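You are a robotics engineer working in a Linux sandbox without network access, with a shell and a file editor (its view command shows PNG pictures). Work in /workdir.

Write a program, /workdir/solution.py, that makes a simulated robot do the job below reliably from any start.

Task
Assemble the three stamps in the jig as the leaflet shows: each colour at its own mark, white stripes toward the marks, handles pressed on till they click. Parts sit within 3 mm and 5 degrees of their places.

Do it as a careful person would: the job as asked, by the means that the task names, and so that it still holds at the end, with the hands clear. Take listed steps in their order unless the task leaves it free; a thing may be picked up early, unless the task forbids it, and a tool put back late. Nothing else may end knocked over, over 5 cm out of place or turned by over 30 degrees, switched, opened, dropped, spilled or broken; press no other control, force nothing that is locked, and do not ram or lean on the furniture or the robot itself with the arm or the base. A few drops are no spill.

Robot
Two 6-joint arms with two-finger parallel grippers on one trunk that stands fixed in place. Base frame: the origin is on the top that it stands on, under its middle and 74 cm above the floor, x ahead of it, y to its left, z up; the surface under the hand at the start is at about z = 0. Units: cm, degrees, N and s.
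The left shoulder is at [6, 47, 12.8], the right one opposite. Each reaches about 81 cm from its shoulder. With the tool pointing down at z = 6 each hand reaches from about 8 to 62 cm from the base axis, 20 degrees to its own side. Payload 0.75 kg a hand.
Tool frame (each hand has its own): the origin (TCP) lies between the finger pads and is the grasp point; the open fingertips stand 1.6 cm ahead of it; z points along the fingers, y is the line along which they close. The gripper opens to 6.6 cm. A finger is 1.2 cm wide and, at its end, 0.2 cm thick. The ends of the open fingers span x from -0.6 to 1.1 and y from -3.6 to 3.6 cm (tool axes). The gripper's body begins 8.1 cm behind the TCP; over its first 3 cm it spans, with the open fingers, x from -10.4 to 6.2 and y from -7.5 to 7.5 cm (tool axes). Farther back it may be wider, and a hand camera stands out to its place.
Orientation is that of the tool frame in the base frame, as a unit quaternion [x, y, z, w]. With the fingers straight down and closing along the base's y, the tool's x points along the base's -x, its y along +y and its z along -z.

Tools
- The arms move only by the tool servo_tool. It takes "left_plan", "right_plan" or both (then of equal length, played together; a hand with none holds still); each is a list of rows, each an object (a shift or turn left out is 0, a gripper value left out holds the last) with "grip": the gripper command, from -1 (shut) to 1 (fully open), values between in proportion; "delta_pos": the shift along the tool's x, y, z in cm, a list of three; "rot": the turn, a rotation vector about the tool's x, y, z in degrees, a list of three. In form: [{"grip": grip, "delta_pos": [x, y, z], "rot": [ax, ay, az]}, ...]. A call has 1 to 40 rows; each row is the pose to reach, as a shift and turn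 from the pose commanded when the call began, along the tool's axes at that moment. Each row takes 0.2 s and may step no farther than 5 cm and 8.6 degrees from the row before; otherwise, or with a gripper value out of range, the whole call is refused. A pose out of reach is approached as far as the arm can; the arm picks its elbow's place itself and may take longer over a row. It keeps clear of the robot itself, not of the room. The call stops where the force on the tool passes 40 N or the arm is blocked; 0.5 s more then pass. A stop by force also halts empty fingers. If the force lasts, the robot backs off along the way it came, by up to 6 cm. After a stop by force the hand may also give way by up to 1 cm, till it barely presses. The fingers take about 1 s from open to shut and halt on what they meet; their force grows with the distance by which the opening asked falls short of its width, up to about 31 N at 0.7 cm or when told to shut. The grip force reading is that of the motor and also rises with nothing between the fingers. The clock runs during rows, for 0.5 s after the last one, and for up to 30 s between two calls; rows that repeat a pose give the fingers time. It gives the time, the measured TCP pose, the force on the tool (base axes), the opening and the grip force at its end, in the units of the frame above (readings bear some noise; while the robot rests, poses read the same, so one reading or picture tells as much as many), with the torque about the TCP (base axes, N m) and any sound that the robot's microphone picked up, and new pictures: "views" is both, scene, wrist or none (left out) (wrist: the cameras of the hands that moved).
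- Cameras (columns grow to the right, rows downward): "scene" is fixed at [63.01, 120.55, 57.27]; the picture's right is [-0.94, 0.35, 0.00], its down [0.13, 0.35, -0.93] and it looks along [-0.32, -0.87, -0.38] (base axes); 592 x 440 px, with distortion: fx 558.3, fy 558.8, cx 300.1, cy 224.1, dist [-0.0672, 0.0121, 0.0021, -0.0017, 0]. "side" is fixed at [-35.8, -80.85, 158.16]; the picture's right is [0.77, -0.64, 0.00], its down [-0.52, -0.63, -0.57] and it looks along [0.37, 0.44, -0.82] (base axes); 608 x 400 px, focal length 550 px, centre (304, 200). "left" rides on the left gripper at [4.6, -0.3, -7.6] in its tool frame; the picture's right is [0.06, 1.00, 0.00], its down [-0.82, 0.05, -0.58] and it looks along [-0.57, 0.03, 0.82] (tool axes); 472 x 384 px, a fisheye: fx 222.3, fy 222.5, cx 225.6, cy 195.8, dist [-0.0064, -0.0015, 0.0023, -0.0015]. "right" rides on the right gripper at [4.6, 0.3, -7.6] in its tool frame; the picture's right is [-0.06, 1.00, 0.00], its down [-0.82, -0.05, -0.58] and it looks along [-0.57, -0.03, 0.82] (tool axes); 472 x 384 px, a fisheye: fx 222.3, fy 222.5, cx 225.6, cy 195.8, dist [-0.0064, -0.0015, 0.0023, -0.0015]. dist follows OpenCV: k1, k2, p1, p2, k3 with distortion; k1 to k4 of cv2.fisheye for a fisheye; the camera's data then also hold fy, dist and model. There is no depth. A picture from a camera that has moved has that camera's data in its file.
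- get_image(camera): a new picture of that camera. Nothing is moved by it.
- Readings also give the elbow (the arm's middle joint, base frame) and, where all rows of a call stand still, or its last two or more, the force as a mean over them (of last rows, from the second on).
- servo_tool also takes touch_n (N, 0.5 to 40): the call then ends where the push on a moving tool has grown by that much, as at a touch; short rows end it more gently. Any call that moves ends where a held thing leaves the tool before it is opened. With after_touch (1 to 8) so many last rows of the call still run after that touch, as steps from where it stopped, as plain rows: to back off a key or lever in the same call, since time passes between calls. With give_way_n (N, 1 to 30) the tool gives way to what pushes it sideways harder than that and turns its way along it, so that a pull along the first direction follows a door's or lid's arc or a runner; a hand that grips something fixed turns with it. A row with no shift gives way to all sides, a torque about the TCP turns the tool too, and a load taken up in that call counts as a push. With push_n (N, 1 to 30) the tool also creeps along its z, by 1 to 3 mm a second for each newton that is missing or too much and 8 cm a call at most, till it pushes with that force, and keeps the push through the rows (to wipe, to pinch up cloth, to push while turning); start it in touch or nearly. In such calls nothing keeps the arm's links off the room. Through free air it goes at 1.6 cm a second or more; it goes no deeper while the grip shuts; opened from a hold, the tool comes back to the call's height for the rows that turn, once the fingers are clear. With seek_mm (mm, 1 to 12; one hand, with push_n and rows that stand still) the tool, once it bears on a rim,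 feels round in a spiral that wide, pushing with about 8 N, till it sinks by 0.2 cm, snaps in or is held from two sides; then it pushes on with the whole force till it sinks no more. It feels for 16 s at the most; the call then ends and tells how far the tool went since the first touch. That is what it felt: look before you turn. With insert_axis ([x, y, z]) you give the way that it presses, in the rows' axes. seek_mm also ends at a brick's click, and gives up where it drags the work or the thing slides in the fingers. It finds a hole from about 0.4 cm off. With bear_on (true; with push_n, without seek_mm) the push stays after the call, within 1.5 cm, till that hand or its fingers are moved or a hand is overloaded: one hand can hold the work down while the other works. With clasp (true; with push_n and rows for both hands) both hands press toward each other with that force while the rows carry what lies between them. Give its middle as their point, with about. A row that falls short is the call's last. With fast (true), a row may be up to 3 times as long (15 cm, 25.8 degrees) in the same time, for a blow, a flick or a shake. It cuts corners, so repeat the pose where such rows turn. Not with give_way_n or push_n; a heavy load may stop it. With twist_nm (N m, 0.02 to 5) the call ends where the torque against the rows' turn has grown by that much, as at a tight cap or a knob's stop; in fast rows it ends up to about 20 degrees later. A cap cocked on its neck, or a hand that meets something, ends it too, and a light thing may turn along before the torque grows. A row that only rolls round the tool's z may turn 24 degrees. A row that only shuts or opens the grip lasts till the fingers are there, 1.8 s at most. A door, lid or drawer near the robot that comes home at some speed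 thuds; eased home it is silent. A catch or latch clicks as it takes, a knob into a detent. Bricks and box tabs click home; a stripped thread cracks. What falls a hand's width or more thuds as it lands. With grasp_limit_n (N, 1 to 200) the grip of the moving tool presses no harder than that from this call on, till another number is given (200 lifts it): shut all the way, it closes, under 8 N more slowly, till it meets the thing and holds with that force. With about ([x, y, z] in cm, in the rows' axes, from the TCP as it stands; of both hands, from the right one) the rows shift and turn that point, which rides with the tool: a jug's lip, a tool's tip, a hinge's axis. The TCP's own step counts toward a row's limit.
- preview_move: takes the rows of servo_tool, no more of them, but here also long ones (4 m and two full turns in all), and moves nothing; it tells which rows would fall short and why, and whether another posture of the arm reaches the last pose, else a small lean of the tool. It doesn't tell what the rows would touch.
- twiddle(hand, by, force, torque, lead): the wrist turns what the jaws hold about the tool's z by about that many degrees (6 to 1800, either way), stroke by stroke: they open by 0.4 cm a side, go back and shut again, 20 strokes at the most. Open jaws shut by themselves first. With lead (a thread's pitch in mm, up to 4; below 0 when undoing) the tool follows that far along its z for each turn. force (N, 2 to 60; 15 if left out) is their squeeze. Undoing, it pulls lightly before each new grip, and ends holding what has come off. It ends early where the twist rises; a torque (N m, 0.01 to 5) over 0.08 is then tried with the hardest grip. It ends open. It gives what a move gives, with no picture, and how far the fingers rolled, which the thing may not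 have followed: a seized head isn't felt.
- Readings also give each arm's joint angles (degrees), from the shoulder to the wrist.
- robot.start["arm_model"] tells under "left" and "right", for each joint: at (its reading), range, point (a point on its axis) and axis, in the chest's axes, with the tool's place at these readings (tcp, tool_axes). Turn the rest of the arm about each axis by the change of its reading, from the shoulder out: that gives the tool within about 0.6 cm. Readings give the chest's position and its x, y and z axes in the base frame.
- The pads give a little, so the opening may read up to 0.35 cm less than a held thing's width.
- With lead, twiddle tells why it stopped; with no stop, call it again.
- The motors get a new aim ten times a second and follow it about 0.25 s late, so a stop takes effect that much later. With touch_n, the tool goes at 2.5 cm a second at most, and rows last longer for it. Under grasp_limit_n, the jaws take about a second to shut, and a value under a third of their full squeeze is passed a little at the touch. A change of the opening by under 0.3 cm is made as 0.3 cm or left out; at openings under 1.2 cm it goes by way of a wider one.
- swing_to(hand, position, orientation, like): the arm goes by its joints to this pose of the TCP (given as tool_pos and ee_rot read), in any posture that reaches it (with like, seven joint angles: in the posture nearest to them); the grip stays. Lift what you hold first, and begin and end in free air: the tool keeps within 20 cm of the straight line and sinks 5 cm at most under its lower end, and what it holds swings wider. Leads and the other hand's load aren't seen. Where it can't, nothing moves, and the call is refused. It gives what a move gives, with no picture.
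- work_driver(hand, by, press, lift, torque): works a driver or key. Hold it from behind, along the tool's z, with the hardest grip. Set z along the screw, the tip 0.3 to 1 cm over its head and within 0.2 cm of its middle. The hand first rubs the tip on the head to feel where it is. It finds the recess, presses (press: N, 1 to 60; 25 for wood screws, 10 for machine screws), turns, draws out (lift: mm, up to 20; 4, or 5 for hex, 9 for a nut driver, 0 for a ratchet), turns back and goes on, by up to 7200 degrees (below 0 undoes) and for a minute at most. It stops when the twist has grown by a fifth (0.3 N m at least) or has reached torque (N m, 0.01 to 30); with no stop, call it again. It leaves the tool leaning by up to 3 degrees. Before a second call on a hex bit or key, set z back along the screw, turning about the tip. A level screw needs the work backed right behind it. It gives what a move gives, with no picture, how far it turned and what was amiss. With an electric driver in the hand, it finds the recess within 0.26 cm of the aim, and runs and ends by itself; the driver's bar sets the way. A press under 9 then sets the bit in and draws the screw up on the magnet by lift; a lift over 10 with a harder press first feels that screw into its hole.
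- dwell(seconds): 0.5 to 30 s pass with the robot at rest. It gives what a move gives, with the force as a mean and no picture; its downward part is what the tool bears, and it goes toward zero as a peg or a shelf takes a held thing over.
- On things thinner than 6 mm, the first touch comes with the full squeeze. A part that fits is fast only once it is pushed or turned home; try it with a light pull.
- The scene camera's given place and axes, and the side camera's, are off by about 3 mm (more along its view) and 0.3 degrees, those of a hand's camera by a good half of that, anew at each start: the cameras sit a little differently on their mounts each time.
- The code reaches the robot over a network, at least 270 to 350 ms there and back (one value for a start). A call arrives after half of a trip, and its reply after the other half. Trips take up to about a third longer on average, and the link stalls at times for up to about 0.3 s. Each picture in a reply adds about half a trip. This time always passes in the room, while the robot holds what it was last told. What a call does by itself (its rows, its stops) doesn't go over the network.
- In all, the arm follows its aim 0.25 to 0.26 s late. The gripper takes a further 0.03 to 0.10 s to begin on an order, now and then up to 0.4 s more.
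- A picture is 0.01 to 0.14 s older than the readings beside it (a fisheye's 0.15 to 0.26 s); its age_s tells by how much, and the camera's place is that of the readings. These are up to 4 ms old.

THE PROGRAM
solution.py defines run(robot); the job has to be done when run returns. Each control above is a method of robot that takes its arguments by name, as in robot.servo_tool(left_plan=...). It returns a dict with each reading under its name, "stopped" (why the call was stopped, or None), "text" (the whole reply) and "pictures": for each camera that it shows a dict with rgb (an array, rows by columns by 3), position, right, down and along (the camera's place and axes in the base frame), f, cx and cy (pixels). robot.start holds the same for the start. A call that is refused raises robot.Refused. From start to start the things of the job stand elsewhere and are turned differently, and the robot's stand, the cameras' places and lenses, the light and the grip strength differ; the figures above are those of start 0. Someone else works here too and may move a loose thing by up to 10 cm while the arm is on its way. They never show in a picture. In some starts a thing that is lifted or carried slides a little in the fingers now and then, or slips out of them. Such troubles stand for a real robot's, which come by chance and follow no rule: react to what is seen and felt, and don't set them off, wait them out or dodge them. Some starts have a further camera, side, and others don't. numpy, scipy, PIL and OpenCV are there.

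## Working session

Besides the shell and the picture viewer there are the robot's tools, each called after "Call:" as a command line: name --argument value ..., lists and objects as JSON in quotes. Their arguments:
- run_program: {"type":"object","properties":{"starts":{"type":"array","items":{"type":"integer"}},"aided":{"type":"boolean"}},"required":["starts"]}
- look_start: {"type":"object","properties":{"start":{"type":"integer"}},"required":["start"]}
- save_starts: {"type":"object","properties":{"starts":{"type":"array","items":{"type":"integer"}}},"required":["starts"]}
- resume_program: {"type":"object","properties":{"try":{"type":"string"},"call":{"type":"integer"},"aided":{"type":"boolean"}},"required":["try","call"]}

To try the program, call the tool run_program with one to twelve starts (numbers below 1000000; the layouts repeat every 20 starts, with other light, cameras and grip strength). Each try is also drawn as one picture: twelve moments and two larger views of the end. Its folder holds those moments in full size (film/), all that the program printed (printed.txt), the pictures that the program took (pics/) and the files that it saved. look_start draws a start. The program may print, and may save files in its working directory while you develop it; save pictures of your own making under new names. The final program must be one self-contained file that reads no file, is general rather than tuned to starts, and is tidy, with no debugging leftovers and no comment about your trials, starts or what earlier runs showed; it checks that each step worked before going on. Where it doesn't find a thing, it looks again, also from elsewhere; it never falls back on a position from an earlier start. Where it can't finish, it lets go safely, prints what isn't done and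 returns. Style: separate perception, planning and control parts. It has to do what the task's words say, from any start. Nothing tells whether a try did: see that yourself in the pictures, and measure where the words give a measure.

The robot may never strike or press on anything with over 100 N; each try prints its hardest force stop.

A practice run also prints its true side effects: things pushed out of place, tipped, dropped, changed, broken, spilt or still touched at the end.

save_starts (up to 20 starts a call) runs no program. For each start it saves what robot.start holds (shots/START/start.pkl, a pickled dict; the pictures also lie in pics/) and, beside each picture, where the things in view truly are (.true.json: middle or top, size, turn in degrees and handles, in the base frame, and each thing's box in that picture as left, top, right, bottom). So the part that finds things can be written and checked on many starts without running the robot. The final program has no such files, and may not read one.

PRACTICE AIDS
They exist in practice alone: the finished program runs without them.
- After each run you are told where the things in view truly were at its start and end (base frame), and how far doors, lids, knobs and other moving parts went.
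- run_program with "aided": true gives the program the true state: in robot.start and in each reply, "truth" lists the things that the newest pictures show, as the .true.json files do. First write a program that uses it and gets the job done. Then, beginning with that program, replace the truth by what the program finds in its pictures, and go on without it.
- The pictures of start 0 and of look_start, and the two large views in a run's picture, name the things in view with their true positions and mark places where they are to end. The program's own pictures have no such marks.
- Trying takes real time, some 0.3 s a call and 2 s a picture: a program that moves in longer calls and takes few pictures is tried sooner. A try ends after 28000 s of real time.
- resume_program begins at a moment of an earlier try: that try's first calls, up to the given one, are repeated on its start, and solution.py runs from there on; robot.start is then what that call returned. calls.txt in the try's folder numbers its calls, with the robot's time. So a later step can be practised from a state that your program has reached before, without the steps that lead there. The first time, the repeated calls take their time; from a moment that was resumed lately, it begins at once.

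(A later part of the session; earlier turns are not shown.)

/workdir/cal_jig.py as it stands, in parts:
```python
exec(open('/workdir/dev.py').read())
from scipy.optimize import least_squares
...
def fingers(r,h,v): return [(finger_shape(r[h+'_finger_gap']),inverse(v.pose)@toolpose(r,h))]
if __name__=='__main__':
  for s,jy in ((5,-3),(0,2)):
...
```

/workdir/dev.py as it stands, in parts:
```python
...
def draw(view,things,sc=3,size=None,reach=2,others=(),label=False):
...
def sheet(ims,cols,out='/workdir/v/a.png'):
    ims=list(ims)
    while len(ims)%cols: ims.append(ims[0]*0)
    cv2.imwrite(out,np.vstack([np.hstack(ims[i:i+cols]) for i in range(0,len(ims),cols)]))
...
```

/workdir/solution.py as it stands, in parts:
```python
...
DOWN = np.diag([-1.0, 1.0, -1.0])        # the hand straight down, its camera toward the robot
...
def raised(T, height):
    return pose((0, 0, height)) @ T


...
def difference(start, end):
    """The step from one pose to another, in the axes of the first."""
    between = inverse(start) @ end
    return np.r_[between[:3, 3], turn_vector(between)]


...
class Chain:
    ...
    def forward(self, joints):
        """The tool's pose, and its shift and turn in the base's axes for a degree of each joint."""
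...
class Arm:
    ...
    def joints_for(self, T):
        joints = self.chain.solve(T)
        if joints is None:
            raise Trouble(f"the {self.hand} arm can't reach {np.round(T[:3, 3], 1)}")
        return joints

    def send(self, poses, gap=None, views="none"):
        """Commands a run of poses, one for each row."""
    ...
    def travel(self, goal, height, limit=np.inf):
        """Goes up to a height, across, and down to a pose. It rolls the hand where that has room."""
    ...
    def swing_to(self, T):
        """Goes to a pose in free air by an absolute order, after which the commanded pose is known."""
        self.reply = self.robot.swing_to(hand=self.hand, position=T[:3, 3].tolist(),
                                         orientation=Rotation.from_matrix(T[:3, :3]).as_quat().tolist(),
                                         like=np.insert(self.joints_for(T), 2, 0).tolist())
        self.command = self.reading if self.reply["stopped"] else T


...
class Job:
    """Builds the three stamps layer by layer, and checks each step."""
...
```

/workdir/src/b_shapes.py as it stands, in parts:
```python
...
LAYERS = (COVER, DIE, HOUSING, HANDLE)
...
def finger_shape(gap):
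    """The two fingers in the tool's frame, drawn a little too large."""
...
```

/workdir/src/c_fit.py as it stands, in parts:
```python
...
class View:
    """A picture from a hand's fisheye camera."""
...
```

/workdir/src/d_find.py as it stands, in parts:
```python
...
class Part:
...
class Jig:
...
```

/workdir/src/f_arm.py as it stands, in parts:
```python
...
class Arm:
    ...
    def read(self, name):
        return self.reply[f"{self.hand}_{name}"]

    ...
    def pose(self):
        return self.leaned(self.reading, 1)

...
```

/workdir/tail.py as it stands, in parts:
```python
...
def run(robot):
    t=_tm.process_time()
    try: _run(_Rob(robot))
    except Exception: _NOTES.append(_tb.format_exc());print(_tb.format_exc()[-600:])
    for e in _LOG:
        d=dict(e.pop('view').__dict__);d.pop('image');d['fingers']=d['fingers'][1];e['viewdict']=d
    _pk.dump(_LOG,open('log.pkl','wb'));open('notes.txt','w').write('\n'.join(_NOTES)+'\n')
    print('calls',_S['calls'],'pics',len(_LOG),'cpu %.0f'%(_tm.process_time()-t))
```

```bash
cd /workdir && cut -c1-170 runs/009_start26/notes.txt | head -120
cat > show.py <<'E'
exec(open('/workdir/dev.py').read())
def load(run):
    return pickle.load(open(glob.glob(f'/workdir/runs/{run}*/log.pkl')[0],'rb'))
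def getview(e):
    v=View.__new__(View);v.__dict__.update(e['viewdict']);v.image=e['image'].astype(np.float32);v.fingers=(finger_shape(v.gap),v.fingers);return v
def things_of(e,v):
    th=[]
    for n,k,c,T0,T,sup in e.get('parts',[]): th.append(Part(LAYERS[k],c,v.pose@T,sup))
    if 'jig' in e:
        j=Jig(e['jig'][0],v.pose@e['jig'][1]);th+=[j]+[Part(LAYERS[k],c,j.pose@T) for k,c,T in e['stacks']]
    return th
if __name__=='__main__':
    L=load(sys.argv[1]);sc=int(sys.argv[2]);cols=int(sys.argv[3]);ims=[];raw=os.environ.get('RAW')
    x0,y0,x1,y1=map(int,os.environ.get('BOX','60,130,420,384').split(','))
    for i in map(int,sys.argv[4:]):
        e=L[i];v=getview(e);im=draw(v,[] if raw else things_of(e,v),sc)[y0*sc:y1*sc,x0*sc:x1*sc].copy();cv2.putText(im,str(i),(3,14),0,.5,(0,255,0),1);ims.append(im)
    sheet(ims,cols)
E
python show.py 009 2 3 11 12 13 14 15 16
```

```text
c32 p10 take dust cover 2 left 2 True 0.56 [22.60 38.08 0.92] 1.64
c34 p10   stroke [0.13 -0.01 0.01 0.13 0.17 -0.01] [0.24 -0.04 0.01 0.12 -0.16 0.17]
c36 p11   stroke [0.01 -0.01 -0.05 -0.21 -0.14 0.08] [0.30 0.27 -0.11 0.06 -0.10 0.35]
c44 p13   stroke [0.08 0.03 0.96 -1.22 0.33 0.17] [0.08 -1.01 0.22 0.48 -0.37 0.18]
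c45 p13   stroke [0.06 -0.03 -0.18 0.38 -0.01 -0.30] [0.09 -0.66 -0.04 0.27 -0.13 -0.05]
c46 p14 line 1.00 [-0.06 0.01 0.01 -0.33 -0.52 0.36] 0.72
c47 p14   stroke [0.01 -0.01 -0.25 0.22 -0.17 0.21] [0.06 -0.31 -0.18 0.29 -0.06 0.14]
c48 p14   stroke [0.01 -0.03 0.01 -0.01 -0.06 0.10] [0.02 -0.33 -0.16 0.35 -0.02 0.17]
c49 p15 line 0.40 [-0.02 0.03 0.00 0.09 0.13 -0.08] 0.72
c50 p15 sunk 0.03 [-5.70 7.20 9.70]
c52 p15   stroke [-0.07 0.05 0.36 -0.21 0.59 -0.27] [0.26 -0.92 0.16 -0.05 -0.26 0.26]
c53 p15   stroke [0.06 -0.05 -0.28 0.14 -0.10 0.08] [0.17 -0.64 0.23 -0.04 -0.44 0.25]
c54 p16 line 1.00 [0.01 -0.12 0.01 -0.34 -0.54 -0.32] 0.71
c55 p16   stroke [-0.06 0.08 -0.16 0.00 -0.31 0.20] [0.17 -0.34 0.03 0.23 -0.36 0.38]
c56 p16   stroke [0.06 -0.04 0.06 -0.00 0.03 -0.14] [0.10 -0.39 -0.02 0.20 -0.29 0.17]
c57 p16   stroke [-0.03 -0.09 -0.06 -0.00 -0.08 -0.03] [0.04 -0.50 0.30 0.27 -0.45 0.07]
c58 p16   stroke [0.01 0.04 0.27 -0.00 0.03 -0.03] [0.07 -0.60 -0.06 0.25 -0.01 0.08]
c59 p17 line 0.40 [-0.16 0.19 0.00 0.23 -0.42 0.12] 0.61
c60 p17   stroke [-0.05 0.10 -0.22 0.11 0.04 0.11] [0.23 -0.30 -0.17 0.14 -0.14 0.38]
c61 p17   stroke [0.09 -0.13 -0.10 0.00 -0.19 -0.23] [0.00 -0.28 0.01 0.31 -0.22 -0.13]
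c62 p17   stroke [-0.15 0.03 -0.08 -0.00 0.27 -0.01] [0.25 -0.46 0.47 0.08 -0.66 0.17]
c63 p17   stroke [-0.15 0.09 0.00 -0.11 -0.19 -0.00] [0.35 -0.48 0.49 0.31 -0.66 0.20]
c64 p18 line 0.40 [0.36 -0.05 0.00 -0.07 -2.22 0.37] 0.69
c65 p18   stroke [0.30 -0.08 0.17 -0.04 0.06 0.19] [0.03 -0.38 0.02 0.26 -0.34 0.10]
c66 p18   stroke [-0.03 -0.02 -0.00 -0.03 0.07 -0.03] [0.06 -0.49 0.21 0.23 -0.49 0.10]
c67 p18   stroke [0.04 0.08 0.34 -0.03 0.07 -0.03] [0.08 -0.55 -0.36 0.18 0.08 0.12]
c68 p18   stroke [-0.03 -0.03 0.02 0.08 0.07 0.08] [0.12 -0.62 -0.27 0.08 0.09 0.28]
c69 p19 line 0.40 [-0.10 0.07 0.00 -0.14 -0.43 -0.19] 0.67
c70 p19   stroke [0.12 -0.11 -0.34 0.14 -0.20 -0.15] [-0.07 -0.30 -0.14 0.17 -0.12 -0.11]
c71 p19   stroke [-0.19 0.14 0.03 0.14 -0.20 -0.15] [0.15 -0.15 -0.48 0.25 0.29 -0.04]
c72 p19   stroke [0.00 -0.02 -0.01 -0.22 0.38 0.30] [0.21 -0.48 0.11 0.08 -0.38 0.34]
c73 p19   stroke [-0.11 -0.01 0.03 -0.08 -0.09 -0.38] [0.25 -0.67 0.38 0.20 -0.48 -0.04]
c74 p20 line 0.40 [0.07 0.03 0.00 0.43 -0.75 0.29] 0.61
c75 p20   stroke [0.09 0.11 0.09 -0.30 -0.06 0.03] [0.15 -0.57 0.04 0.44 -0.44 -0.16]
c76 p20   stroke [0.10 -0.17 -0.13 0.49 0.28 0.16] [0.16 -0.48 0.14 -0.10 -0.40 0.14]
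c77 p20   stroke [-0.12 -0.01 -0.07 -0.19 -0.52 -0.08] [0.06 -0.49 0.30 0.45 -0.39 -0.19]
c78 p20   stroke [-0.17 0.14 -0.04 -0.05 0.16 -0.77] [0.36 -0.54 0.44 0.35 -0.63 -0.65]
c79 p21 line 0.40 [0.24 0.13 0.00 0.75 -1.27 0.69] 0.68
c80 p21 sunk 0.20 [-4.20 8.10 10.90]
c82 p21   stroke [0.25 -0.02 0.35 -0.19 0.10 0.99] [0.07 -0.60 -0.10 0.36 -0.22 0.12]
c83 p21   stroke [-0.03 -0.04 -0.14 0.08 0.09 -0.03] [0.13 -0.63 0.23 0.25 -0.51 0.15]
c84 p22 line 1.00 [0.13 -0.13 0.01 -0.59 -2.16 0.26] 0.73
c85 p22   stroke [0.02 0.00 -0.20 0.27 -0.32 -0.08] [0.10 -0.19 -0.15 0.33 -0.16 0.02]
c86 p22   stroke [-0.03 -0.07 0.01 -0.08 -0.09 0.01] [0.03 -0.36 0.15 0.45 -0.28 -0.08]
c87 p22   stroke [-0.05 0.06 0.18 -0.19 0.14 -0.00] [0.09 -0.59 0.20 0.47 -0.34 -0.01]
c88 p22   stroke [0.11 -0.02 0.30 -0.19 0.13 -0.00] [-0.06 -0.79 -0.02 0.46 -0.15 -0.11]
c89 p23 line 0.40 [-0.50 0.41 0.01 0.25 -4.39 0.15] 0.54
c90 p23   stroke [-0.30 0.19 -1.12 0.45 -0.48 -1.04] [0.48 -0.03 0.66 0.64 -1.01 -0.90]
c91 p23   stroke [-0.10 0.22 -0.94 0.31 -0.23 0.32] [0.90 0.82 0.90 0.70 -1.76 -0.38]
c92 p23   stroke [-0.18 -0.09 -0.91 1.30 -0.48 -0.38] [1.32 1.73 0.93 0.28 -1.48 -0.45]
c93 p23   stroke [-0.07 -0.06 -0.83 0.70 -0.34 0.94] [1.56 2.40 1.30 0.13 -1.79 0.56]
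c94 p24 line 0.40 [0.44 -0.25 0.01 -1.21 -4.99 -0.84] 0.67
c95 p24   stroke [-0.04 0.03 0.21 0.32 0.43 0.48] [1.75 2.32 0.95 -0.38 -1.46 1.35]
c96 p24   stroke [0.03 0.25 0.46 -1.38 -0.28 -0.58] [1.39 2.03 0.70 0.67 -1.70 0.50]
c97 p24   stroke [-0.05 0.27 0.44 -0.71 0.41 -1.18] [1.45 1.69 0.40 0.83 -1.90 -0.48]
c98 p24   stroke [-0.08 0.18 0.41 -0.65 0.42 -0.01] [1.50 1.16 0.49 0.95 -2.25 -0.35]
c99 p25 line 0.40 [-0.02 0.22 0.00 -0.46 0.33 0.06] 0.60
c100 p25   stroke [0.02 0.22 -0.01 0.08 0.90 0.26] [1.89 1.13 0.38 0.30 -2.50 0.33]
c101 p25   stroke [0.05 0.19 -0.05 -0.58 0.20 0.04] [1.90 1.08 0.57 0.54 -2.50 0.35]
c102 p25   stroke [0.05 0.20 -0.03 -0.36 0.20 0.08] [1.98 1.19 0.42 0.64 -2.50 0.50]
c103 p25   stroke [0.03 0.20 -0.02 -0.11 0.31 -0.00] [2.14 1.37 0.08 0.51 -2.50 0.70]
c104 p26 line 0.40 [-0.10 0.64 0.02 0.10 -3.98 -0.07] 0.61
c105 p26 TEXT stops so far: 1, the hardest at 40 N | stopped in row 6 (left hand): the force on the tool passed its limit at 40 N (the readings are from after the stop); 
Traceback (most recent call last):
  File "solution.py", line 1400, in run
    try: _run(_Rob(robot))
         ~~~~^^^^^^^^^^^^^
  File "solution.py", line 1349, in run
    Job(robot).work()
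    ~~~~~~~~~~~~~~~^^
  File "solution.py", line 1343, in work
    self.add_part(kind, slots)
    ~~~~~~~~~~~~~^^^^^^^^^^^^^
  File "solution.py", line 1320, in add_part
    self.insert(arm, part, in_hand, slot)
    ~~~~~~~~~~~^^^^^^^^^^^^^^^^^^^^^^^^^^
  File "solution.py", line 1229, in insert
    in_hand = self.line_up(arm, part, in_hand, entry)
  File "solution.py", line 1241, in line_up
    arm.settle(goal, 0.15 if gap > 0.5 else 0.03, 2 if gap > 0.5 else 4)
    ~~~~~~~~~~^^^^^^^^^^^^^^^^^^^^^^^^^^^^^^^^^^^^^^^^^^^^^^^^^^^^^^^^^^
  File "solution.py", line 960, in settle
    self.stroke(goal)
    ~~~~~~~~~~~^^^^^^
  File "solution.py", line 1393, in _st2
    _st(s,goal)
    ~~~^^^^^^^^
  File "solution.py", line 955, in stroke
    self.send(line(self.command, above, 2.5) + [above] + line(above, end, 0.8) + [end])
    ~~~~~~~~~^^^^^^^^^^^^^^^^^^^^^^^^^^^^^^^^^^^^^^^^^^^^^^^^^^^^^^^^^^^^^^^^^^^^^^^^^^
  File "solution.py", line 924, in send
    raise Trouble(self.reply["stopped"] or "the arm fell short")
<run_path>.Trouble: stopped in row 6 (left hand): the force on the tool passed its limit at 40 N (the readings are from after the stop); the commanded pose is now the mea
```

View /workdir/v/a.png

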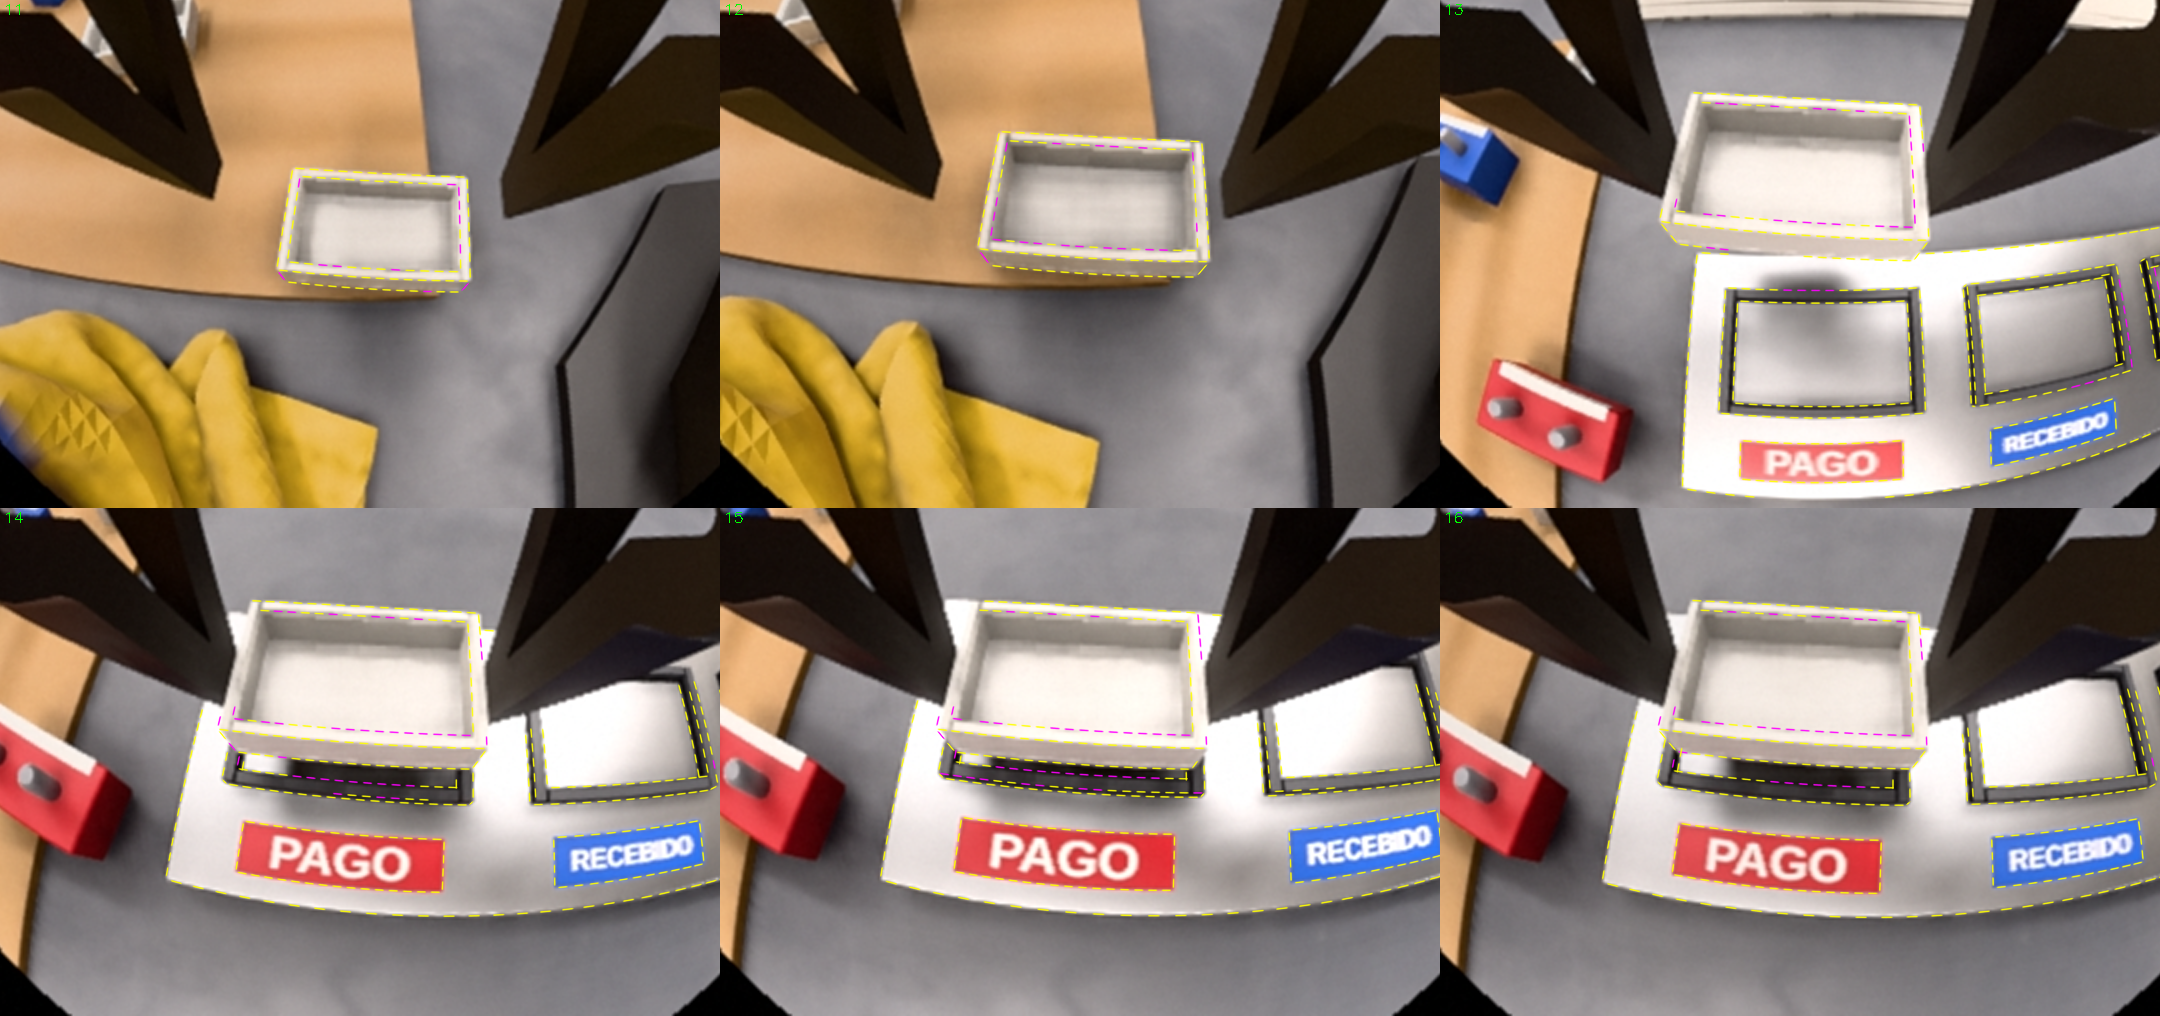

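```bash
cd /workdir && cat > exp1.py <<'E'
def run(robot):
    import pickle
    job=Job(robot);out=[];rng=np.random.default_rng(0)
    for a in job.arms: a.swing_to(a.home)
    a=job.arms[0]
    for place in ((34.8,5.2,9),(34.8,14,9)):
      G=pose(place,DOWN);a.travel(G,10);q=a.joints_for(G);qb=a.joints_for(raised(G,2.5))-a.STROKE-q
      W=np.array([0,0,0,-1.3,0,-1.2]);W[4]=np.sign(qb[4])*1.3
      for name,back,n in (('all1',qb,1),('all2',qb,2),('all4',qb,4),('all10',qb,10),('big2',2*qb,2),('big5',2*qb,5),('w1',W,1),('w3',W,3),('W1',2*W,1),('W3',2*W,3)):
        if place[1]>10 and name not in('all1','all4','big2','w1','W1'): continue
        for k in range(9):
            d=rng.normal(0,.12,6)*(k>=4)*(back!=0);aim=q+d
            P=lambda s:a.chain.forward(aim+back*s)[0]
            a.send([P(.5),P(1),P(1),P(1)]+[P(1-(i+1)/n) for i in range(n)]+[P(0)]*2)
            out.append((place,name,k,difference(P(0),a.reading),aim-a.joints_for(a.reading)))
    pickle.dump(out,open('exp.pkl','wb'))
E
cat src/*.py exp1.py > solution.py
```

```text
(no output)
```

Call:
run_program --starts '[26]'

```text
start 26: the program ran to its end; ended at 363 s after 139 calls; force stops 0; side effects: none; picture: runs/010_start26/film.png
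truly, at the start (base frame, cm): dust cover middle [22.0, 38.0, 1.4], turned 175.0 degrees; red die holder middle [31.3, 14.2, 2.5], turned 80.0 degrees; stamp housing middle [21.7, -27.2, 1.5], turned 7.0 degrees; dust cover middle [33.0, 28.7, 1.4], turned -170.0 degrees; blue die holder middle [41.4, 22.2, 2.7], turned 78.0 degrees; stamp housing middle [34.7, -20.8, 1.4], turned 143.0 degrees; dust cover middle [46.1, 16.2, 1.4], turned 176.0 degrees; green die holder middle [8.7, 18.5, 2.1], turned 141.0 degrees; stamp housing middle [39.5, -30.4, 1.5], turned -115.0 degrees; red stamp handle middle [50.0, -32.1, 1.6], turned -41.0 degrees; blue stamp handle middle [22.1, -36.3, 1.7], turned 109.0 degrees; green stamp handle middle [41.8, -39.3, 1.7], turned -172.0 degrees; stamp jig middle [34.0, -3.0, 1.0], turned -90.0 degrees; cover board middle [35.0, 27.5, 0.3], turned -90.0 degrees; stamp leaflet middle [61.0, -3.0, 13.3], turned -90.0 degrees; handle board middle [34.2, -34.2, 0.3], turned -89.0 degrees
truly, at the end (base frame, cm): dust cover middle [22.0, 38.0, 1.4], turned 175.0 degrees; red die holder middle [31.3, 14.2, 2.5], turned 80.0 degrees; stamp housing middle [21.7, -27.2, 1.5], turned 7.0 degrees; dust cover middle [33.0, 28.7, 1.4], turned -170.0 degrees; blue die holder middle [41.4, 22.2, 2.7], turned 78.0 degrees; stamp housing middle [34.7, -20.8, 1.4], turned 143.0 degrees; dust cover middle [46.1, 16.2, 1.4], turned 176.0 degrees; green die holder middle [8.7, 18.5, 2.1], turned 141.0 degrees; stamp housing middle [39.5, -30.4, 1.5], turned -115.0 degrees; red stamp handle middle [50.0, -32.1, 1.6], turned -41.0 degrees; blue stamp handle middle [22.1, -36.3, 1.7], turned 109.0 degrees; green stamp handle middle [41.8, -39.3,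 1.7], turned -172.0 degrees; cover board middle [35.0, 27.5, 0.3], turned -90.0 degrees; stamp jig middle [34.0, -3.0, 1.0], turned -90.0 degrees; handle board middle [34.2, -34.2, 0.3], turned -89.0 degrees; stamp leaflet middle [61.0, -3.0, 13.3], turned -90.0 degrees
```

```bash
cd /workdir && cat > an5.py <<'E'
import pickle,glob,numpy as np,sys
np.set_printoptions(precision=2,suppress=True,linewidth=200)
o=pickle.load(open(sorted(glob.glob('runs/*/exp.pkl'))[-1],'rb'))
for i in range(0,len(o),9):
    d=np.array([x[3] for x in o[i:i+9]]);l=np.array([x[4] for x in o[i:i+9]])
    print(o[i][0][1],'%6s'%o[i][1],'same',d[1:4,[0,1,2,5]].std(0,ddof=1),'varied',d[1:,[0,1,2,5]].std(0,ddof=1),'lead',l[1:].mean(0),'sd',l[1:].std(0,ddof=1))
E
python an5.py
```

```text
5.2   all1 same [0.09 0.06 0.07 0.07] varied [0.06 0.07 0.11 0.14] lead [ 0.   -0.5  -0.04  0.14 -0.22  0.15] sd [0.11 0.06 0.17 0.16 0.1  0.21]
5.2   all2 same [0.01 0.04 0.05 0.07] varied [0.04 0.03 0.13 0.07] lead [ 0.04 -0.65 -0.05  0.29 -0.27  0.14] sd [0.03 0.13 0.08 0.06 0.11 0.05]
5.2   all4 same [0.07 0.02 0.05 0.26] varied [0.09 0.04 0.2  0.15] lead [ 0.1  -0.67 -0.02  0.11 -0.26  0.1 ] sd [0.1  0.1  0.26 0.11 0.21 0.17]
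5.2  all10 same [0.02 0.03 0.05 0.07] varied [0.03 0.03 0.11 0.09] lead [ 0.07 -0.61  0.01  0.24 -0.32  0.16] sd [0.04 0.09 0.11 0.06 0.11 0.11]
5.2   big2 same [0.08 0.12 0.1  0.11] varied [0.07 0.08 0.06 0.11] lead [-0.04 -0.4  -0.01  0.19 -0.27  0.1 ] sd [0.12 0.15 0.27 0.13 0.23 0.21]
5.2   big5 same [0.02 0.03 0.02 0.18] varied [0.06 0.06 0.03 0.15] lead [ 0.06 -0.29 -0.18  0.14 -0.13 -0.01] sd [0.09 0.11 0.23 0.09 0.17 0.16]
5.2     w1 same [0.07 0.05 0.07 0.07] varied [0.04 0.04 0.08 0.1 ] lead [ 0.   -0.53 -0.44  0.14 -0.23  0.04] sd [0.02 0.06 0.08 0.13 0.15 0.09]
5.2     w3 same [0.02 0.02 0.02 0.07] varied [0.04 0.09 0.03 0.1 ] lead [-0.03 -0.7  -0.51  0.17 -0.26  0.05] sd [0.03 0.05 0.08 0.12 0.28 0.09]
5.2     W1 same [0.03 0.06 0.01 0.07] varied [0.05 0.06 0.03 0.1 ] lead [-0.01 -0.82 -0.4   0.13 -0.26  0.17] sd [0.02 0.04 0.08 0.12 0.25 0.12]
5.2     W3 same [0.03 0.03 0.01 0.11] varied [0.04 0.07 0.02 0.12] lead [-0.03 -0.86 -0.5   0.15 -0.24  0.06] sd [0.03 0.04 0.1  0.15 0.28 0.15]
14   all1 same [0.1  0.03 0.02 0.07] varied [0.08 0.06 0.04 0.13] lead [ 0.04 -0.29 -0.08  0.12 -0.19  0.15] sd [0.13 0.13 0.18 0.17 0.12 0.15]
14   all4 same [0.06 0.02 0.06 0.  ] varied [0.05 0.02 0.07 0.12] lead [ 0.05 -0.24 -0.18  0.16 -0.13 -0.01] sd [0.05 0.06 0.16 0.1  0.15 0.15]
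14   big2 same [0.02 0.03 0.02 0.11] varied [0.06 0.03 0.04 0.13] lead [ 0.04 -0.22 -0.12  0.21 -0.26  0.12] sd [0.12 0.15 0.2  0.15 0.18 0.11]
14     w1 same [0.04 0.03 0.05 0.13] varied [0.03 0.03 0.06 0.12] lead [-0.05 -0.41 -0.46  0.15 -0.12  0.08] sd [0.02 0.07 0.06 0.06 0.14 0.13]
14     W1 same [0.03 0.08 0.   0.  ] varied [0.04 0.05 0.02 0.15] lead [-0.05 -0.53 -0.48  0.19 -0.24  0.12] sd [0.02 0.06 0.07 0.11 0.15 0.17]
```

```bash
cd /workdir && ls && wc -l src/*.py && cat mk.sh tail.py && cat src/a_geom.py src/b_shapes.py
```

```text
__pycache__
an1.py
an2.py
an3.py
an4.py
an5.py
cal_jig.py
cal_parts.py
cal_parts2.py
dev.py
dump.py
exp1.py
fing.py
items.pkl
kin.py
kin0.py
lay.py
mk.sh
models.py
mont.py
pics
rot.py
runs
shots
show.py
solution.py
src
start0
t1.py
t_det.py
tail.py
tr.py
true0.pkl
true5.pkl
v
vis0.py
   79 src/a_geom.py
  142 src/b_shapes.py
  212 src/c_fit.py
  233 src/d_find.py
  109 src/e_plan.py
  225 src/f_arm.py
  349 src/g_job.py
 1349 total
cd /workdir; cat src/*.py > solution.py; [ "$1" = final ] || cat tail.py >> solution.py; python -m py_compile solution.py


# ---- development only
import pickle as _pk, traceback as _tb, time as _tm
_LOG=[];_NOTES=[];_S={'calls':0,'t':0}
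def _f(a):
    if isinstance(a,(np.ndarray,list,tuple)): return '['+' '.join(_f(x) for x in a)+']'
    if isinstance(a,(float,np.floating)): return '%.2f'%a
    return str(a)
def note(*a):
    _NOTES.append('c%d p%d '%(_S['calls'],len(_LOG)-1)+' '.join(_f(x) for x in a))
class _Rob:
    def __init__(s,r): s._r=r
    def __getattr__(s,n):
        v=getattr(s._r,n)
        if n in('servo_tool','get_image','swing_to','preview_move','dwell'):
            def f(**k):
                _S['calls']+=1;r=v(**k);_S['t']=r.get('t',_S['t'])
                x=[l for l in r['text'].split('\n') if l and not l.startswith(('left_','right_','chest','t:','left joints','right joints'))]
                x=[l for l in x if 'png' not in l and 'picture' not in l and 'truth' not in l]
                if x: note('TEXT',' | '.join(x)[:300])
                return r
            return f
        return v
_look=Arm.look
def _look2(s):
    v=_look(s);_LOG.append(dict(image=v.image.astype(np.uint8),view=v,hand=s.hand,truth=s.reply.get('truth'),call=_S['calls'],reading=s.reading));return v
Arm.look=_look2
def _wrap(name):
    g=globals()[name]
    def f(view,part,*a):
        T=part.pose.copy();r=g(view,part,*a)
        _LOG[-1].setdefault('parts',[]).append((name,LAYERS.index(part.kind),part.colour,inverse(view.pose)@T,inverse(view.pose)@part.pose,part.support));return r
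    globals()[name]=f
_wrap('track');_wrap('track_held')
_sj=Job.see_jig
def _sj2(s,arm,view,*a):
    _LOG[-1]['stacks']=[(LAYERS.index(p.kind),p.colour,p.pose.copy()) for st in s.stacks for p in st]
    try: return _sj(s,arm,view,*a)
    finally: _LOG[-1]['jig']=(s.jig.colours,inverse(view.pose)@s.jig.pose)
Job.see_jig=_sj2
_st=Arm.stroke
def _st2(s,goal):
    _st(s,goal)
    if _VERBOSE: note('  stroke',difference(goal,s.pose),s.lead)
Arm.stroke=_st2
_VERBOSE=True
_run=run
def run(robot):
    t=_tm.process_time()
    try: _run(_Rob(robot))
    except Exception: _NOTES.append(_tb.format_exc());print(_tb.format_exc()[-600:])
    for e in _LOG:
        d=dict(e.pop('view').__dict__);d.pop('image');d['fingers']=d['fingers'][1];e['viewdict']=d
    _pk.dump(_LOG,open('log.pkl','wb'));open('notes.txt','w').write('\n'.join(_NOTES)+'\n')
    print('calls',_S['calls'],'pics',len(_LOG),'cpu %.0f'%(_tm.process_time()-t))
import functools
import itertools
from dataclasses import dataclass, field

import cv2
import numpy as np
from scipy import ndimage
from scipy.spatial.transform import Rotation

# ---------------------------------------------------------------- geometry
# Poses are 4 x 4 matrices, lengths are in cm.

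DOWN = np.diag([-1.0, 1.0, -1.0])        # the hand straight down, its camera toward the robot


def pose(position=(0, 0, 0), rotation=None):
    result = np.eye(4)
    result[:3, 3] = position
    if rotation is not None:
        result[:3, :3] = rotation
    return result


def turn(vector):
    """Rotation matrix of a rotation vector in degrees."""
    return cv2.Rodrigues(np.radians(np.asarray(vector, float)))[0]


def turn_vector(rotation):
    return Rotation.from_matrix(rotation[:3, :3]).as_rotvec(degrees=True)


def flat(x, y, z, yaw=0.0):
    return pose((x, y, z), turn((0, 0, yaw)))


def raised(T, height):
    return pose((0, 0, height)) @ T


def inverse(T):
    return pose(-T[:3, :3].T @ T[:3, 3], T[:3, :3].T)


def apply(T, points):
    return np.asarray(points, float) @ T[:3, :3].T + T[:3, 3]


def step(vector):
    """Pose of a shift (cm) and a rotation vector (degrees)."""
    return pose(vector[:3], turn(vector[3:6]))


def difference(start, end):
    """The step from one pose to another, in the axes of the first."""
    between = inverse(start) @ end
    return np.r_[between[:3, 3], turn_vector(between)]


def yaw_of(T):
    return np.degrees(np.arctan2(T[1, 0] - T[0, 1], T[0, 0] + T[1, 1]))


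def tilt_of(T):
    return np.degrees(np.arccos(np.clip(T[2, 2], -1, 1)))


def wrap(angle):
    return (angle + 180) % 360 - 180


def unit(vectors):
    vectors = np.asarray(vectors, float)
    return vectors / np.maximum(np.linalg.norm(vectors, axis=-1, keepdims=True), 1e-9)


def norm(vector):
    return float(np.linalg.norm(vector))


# ------------------------------------------------------- shapes of the things
# A thing's frame has its origin in the middle of its underside, z up, y along
# its length, and its stripe (the jig: its marks) toward -x.

NOTHING, GREY, SHADE, WHITE, DARK, HOLE, RED, GREEN, BLUE, FINGER = range(10)
COLOURS = {RED: "red", GREEN: "green", BLUE: "blue"}


class Shape:
    """Convex solids, each of one material, and the edges that may show in a picture."""

    def __init__(self):
        self.solids = []
        self.edges = []

    def add(self, lower, upper, material, rims=(True, True), uprights=True):
        """Adds the solid between two anticlockwise rings of corners."""
        lower, upper = np.asarray(lower, float), np.asarray(upper, float)
        sides = unit(np.cross(np.roll(lower, -1, 0) - lower, upper - lower))
        normals = np.vstack([sides, (0, 0, -1), (0, 0, 1)])
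        corners = np.vstack([lower, upper])
        middle = corners.mean(0)
        radius = np.linalg.norm(corners - middle, axis=1).max()
        self.solids.append((normals, (corners @ normals.T).max(0), material, middle, radius))
        for ring, shown in zip((lower, upper), rims):
            if shown:
                self.outline(ring)
        if uprights:
            self.edges += list(zip(lower, upper))

    def outline(self, ring):
        self.edges += list(zip(ring, np.roll(ring, -1, 0)))

    def box(self, width, length, bottom, top, material, at=(0, 0), radius=0.0, edges=True):
        self.add(ring(width, length, bottom, at, radius), ring(width, length, top, at, radius),
                 material, (edges, edges), edges)

    def patch(self, corners, material):
        """A flat print on an upward face."""
        self.add(corners, corners + (0, 0, 0.01), material, (False, True), False)

    def walls(self, width, length, thickness, bottom, top, material, at=(0, 0), edges=True):
        for side in (-1, 1):
            self.box(thickness, length, bottom, top, material, edges=False,
                     at=(at[0] + side * (width - thickness) / 2, at[1]))
            self.box(width, thickness, bottom, top, material, edges=False,
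                     at=(at[0], at[1] + side * (length - thickness) / 2))
        for inset in (0, 2 * thickness) if edges else ():
            lower, upper = (ring(width - inset, length - inset, z, at) for z in (bottom, top))
            self.outline(lower)
            self.outline(upper)
            self.edges += list(zip(lower, upper))


def ring(width, length, z, at=(0, 0), radius=0.0):
    """Corners of a rectangle, rounded if it has a radius."""
    corners = []
    for quarter, (sx, sy) in enumerate(((1, 1), (-1, 1), (-1, -1), (1, -1))):
        for angle in np.radians(90 * quarter + np.linspace(0, 90, 4 if radius > 0.3 else 2 if radius else 1)):
            corners.append((at[0] + sx * (width / 2 - radius) + radius * np.cos(angle),
                            at[1] + sy * (length / 2 - radius) + radius * np.sin(angle), z))
    return np.array(corners)


def circle(diameter, z, at, corners=10):
    angles = np.arange(corners) * 2 * np.pi / corners
    return np.c_[at[0] + diameter / 2 * np.cos(angles), at[1] + diameter / 2 * np.sin(angles),
                 np.full(corners, z)]


@dataclass(frozen=True)
class Kind:
    name: str
    width: float
    length: float
    height: float            # of its body
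    top: float               # of its highest point
    striped: bool
    tips: float              # how far above its underside the fingertips grip it
    entry: float             # height of its underside where it first meets its seat ...
    seat: float              # ... and where it rests, both above the table


COVER = Kind("dust cover", 3.4, 5.6, 1.5, 1.5, False, 0.65, 1.9, 1.42)
DIE = Kind("die holder", 2.66, 4.87, 2.55, 4.11, True, 1.5, 2.92, 1.62)
HOUSING = Kind("housing", 3.39, 5.6, 1.81, 1.81, False, 0.65, 4.17, 2.92)
HANDLE = Kind("handle", 3.19, 5.6, 2.19, 2.19, True, 0.8, 5.73, 4.73)
LAYERS = (COVER, DIE, HOUSING, HANDLE)

JIG_WIDTH, JIG_LENGTH, PLATE_TOP = 8.62, 25.4, 1.42
POCKET_X, MARK_X, PITCH = 0.82, -2.98, 8.2
MARK_WIDTH, MARK_LENGTH = 1.4, 5.2
POST_Y = 1.11


@functools.cache
def part_shape(kind, colour):
    shape = Shape()
    if kind is COVER:
        shape.walls(kind.width, kind.length, 0.28, 0, kind.height, SHADE)
        shape.walls(kind.width, kind.length, 0.28, kind.height, kind.height + 0.005, WHITE, edges=False)
        shape.box(kind.width - 0.1, kind.length - 0.1, 0, 0.2, SHADE, edges=False)
    elif kind is DIE:
        shape.box(kind.width, kind.length, 0, kind.height, colour)
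        shape.box(0.51, 4.07, 1.89, 2.62, WHITE, at=(-1.15, 0))
        for at in ((0, -POST_Y), (0, POST_Y)):
            shape.add(circle(0.7, kind.height, at), circle(0.7, 3.8, at), GREY)
            shape.add(circle(0.7, 3.8, at), circle(0.54, kind.top, at), GREY, (False, True))
    elif kind is HOUSING:
        shape.box(kind.width, kind.length, 0, kind.height, DARK)
        for at in ((0, -POST_Y), (0, POST_Y)):
            shape.patch(circle(0.83, kind.height, at, 12), HOLE)
    else:
        shape.box(kind.width, kind.length, 0, kind.height, colour, radius=0.68)
        shape.box(0.57, 4.07, 1.83, 2.2, WHITE, at=(-1.373, 0))
        shape.patch(ring(1.85, 4.27, kind.height, (0.25, 0)), WHITE)
    return shape


@functools.cache
def jig_shape(colours):
    """The jig, with the colours of its marks in the order of rising y."""
    shape = Shape()
    shape.box(JIG_WIDTH, JIG_LENGTH, 0, PLATE_TOP, GREY)
    for y, colour in zip((-PITCH, 0, PITCH), colours):
        shape.walls(4.3, 6.5, 0.355, PLATE_TOP, COVER.entry, DARK, (POCKET_X, y))
        shape.patch(ring(MARK_WIDTH, MARK_LENGTH, PLATE_TOP, (MARK_X, y)), colour)
    return shape


def finger_shape(gap):
    """The two fingers in the tool's frame, drawn a little too large."""
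    shape = Shape()
    sections = ((1.85, 0.72, -0.15, 0.45), (-2.7, 1.8, 0.05, 2.45), (-2.8, 1.9, 0.05, 6.5), (-7.0, 3.2, 0.3, 6.5))
    for side in (-1, 1):
        rings = [ring(2 * half, outer - inner, z, (0, side * (gap + inner + outer) / 2))
                 for z, half, inner, outer in sections]
        shape.add(rings[1], rings[0], FINGER, (False, False), False)
        shape.add(rings[3], rings[2], FINGER, (False, False), False)
    return shape
```

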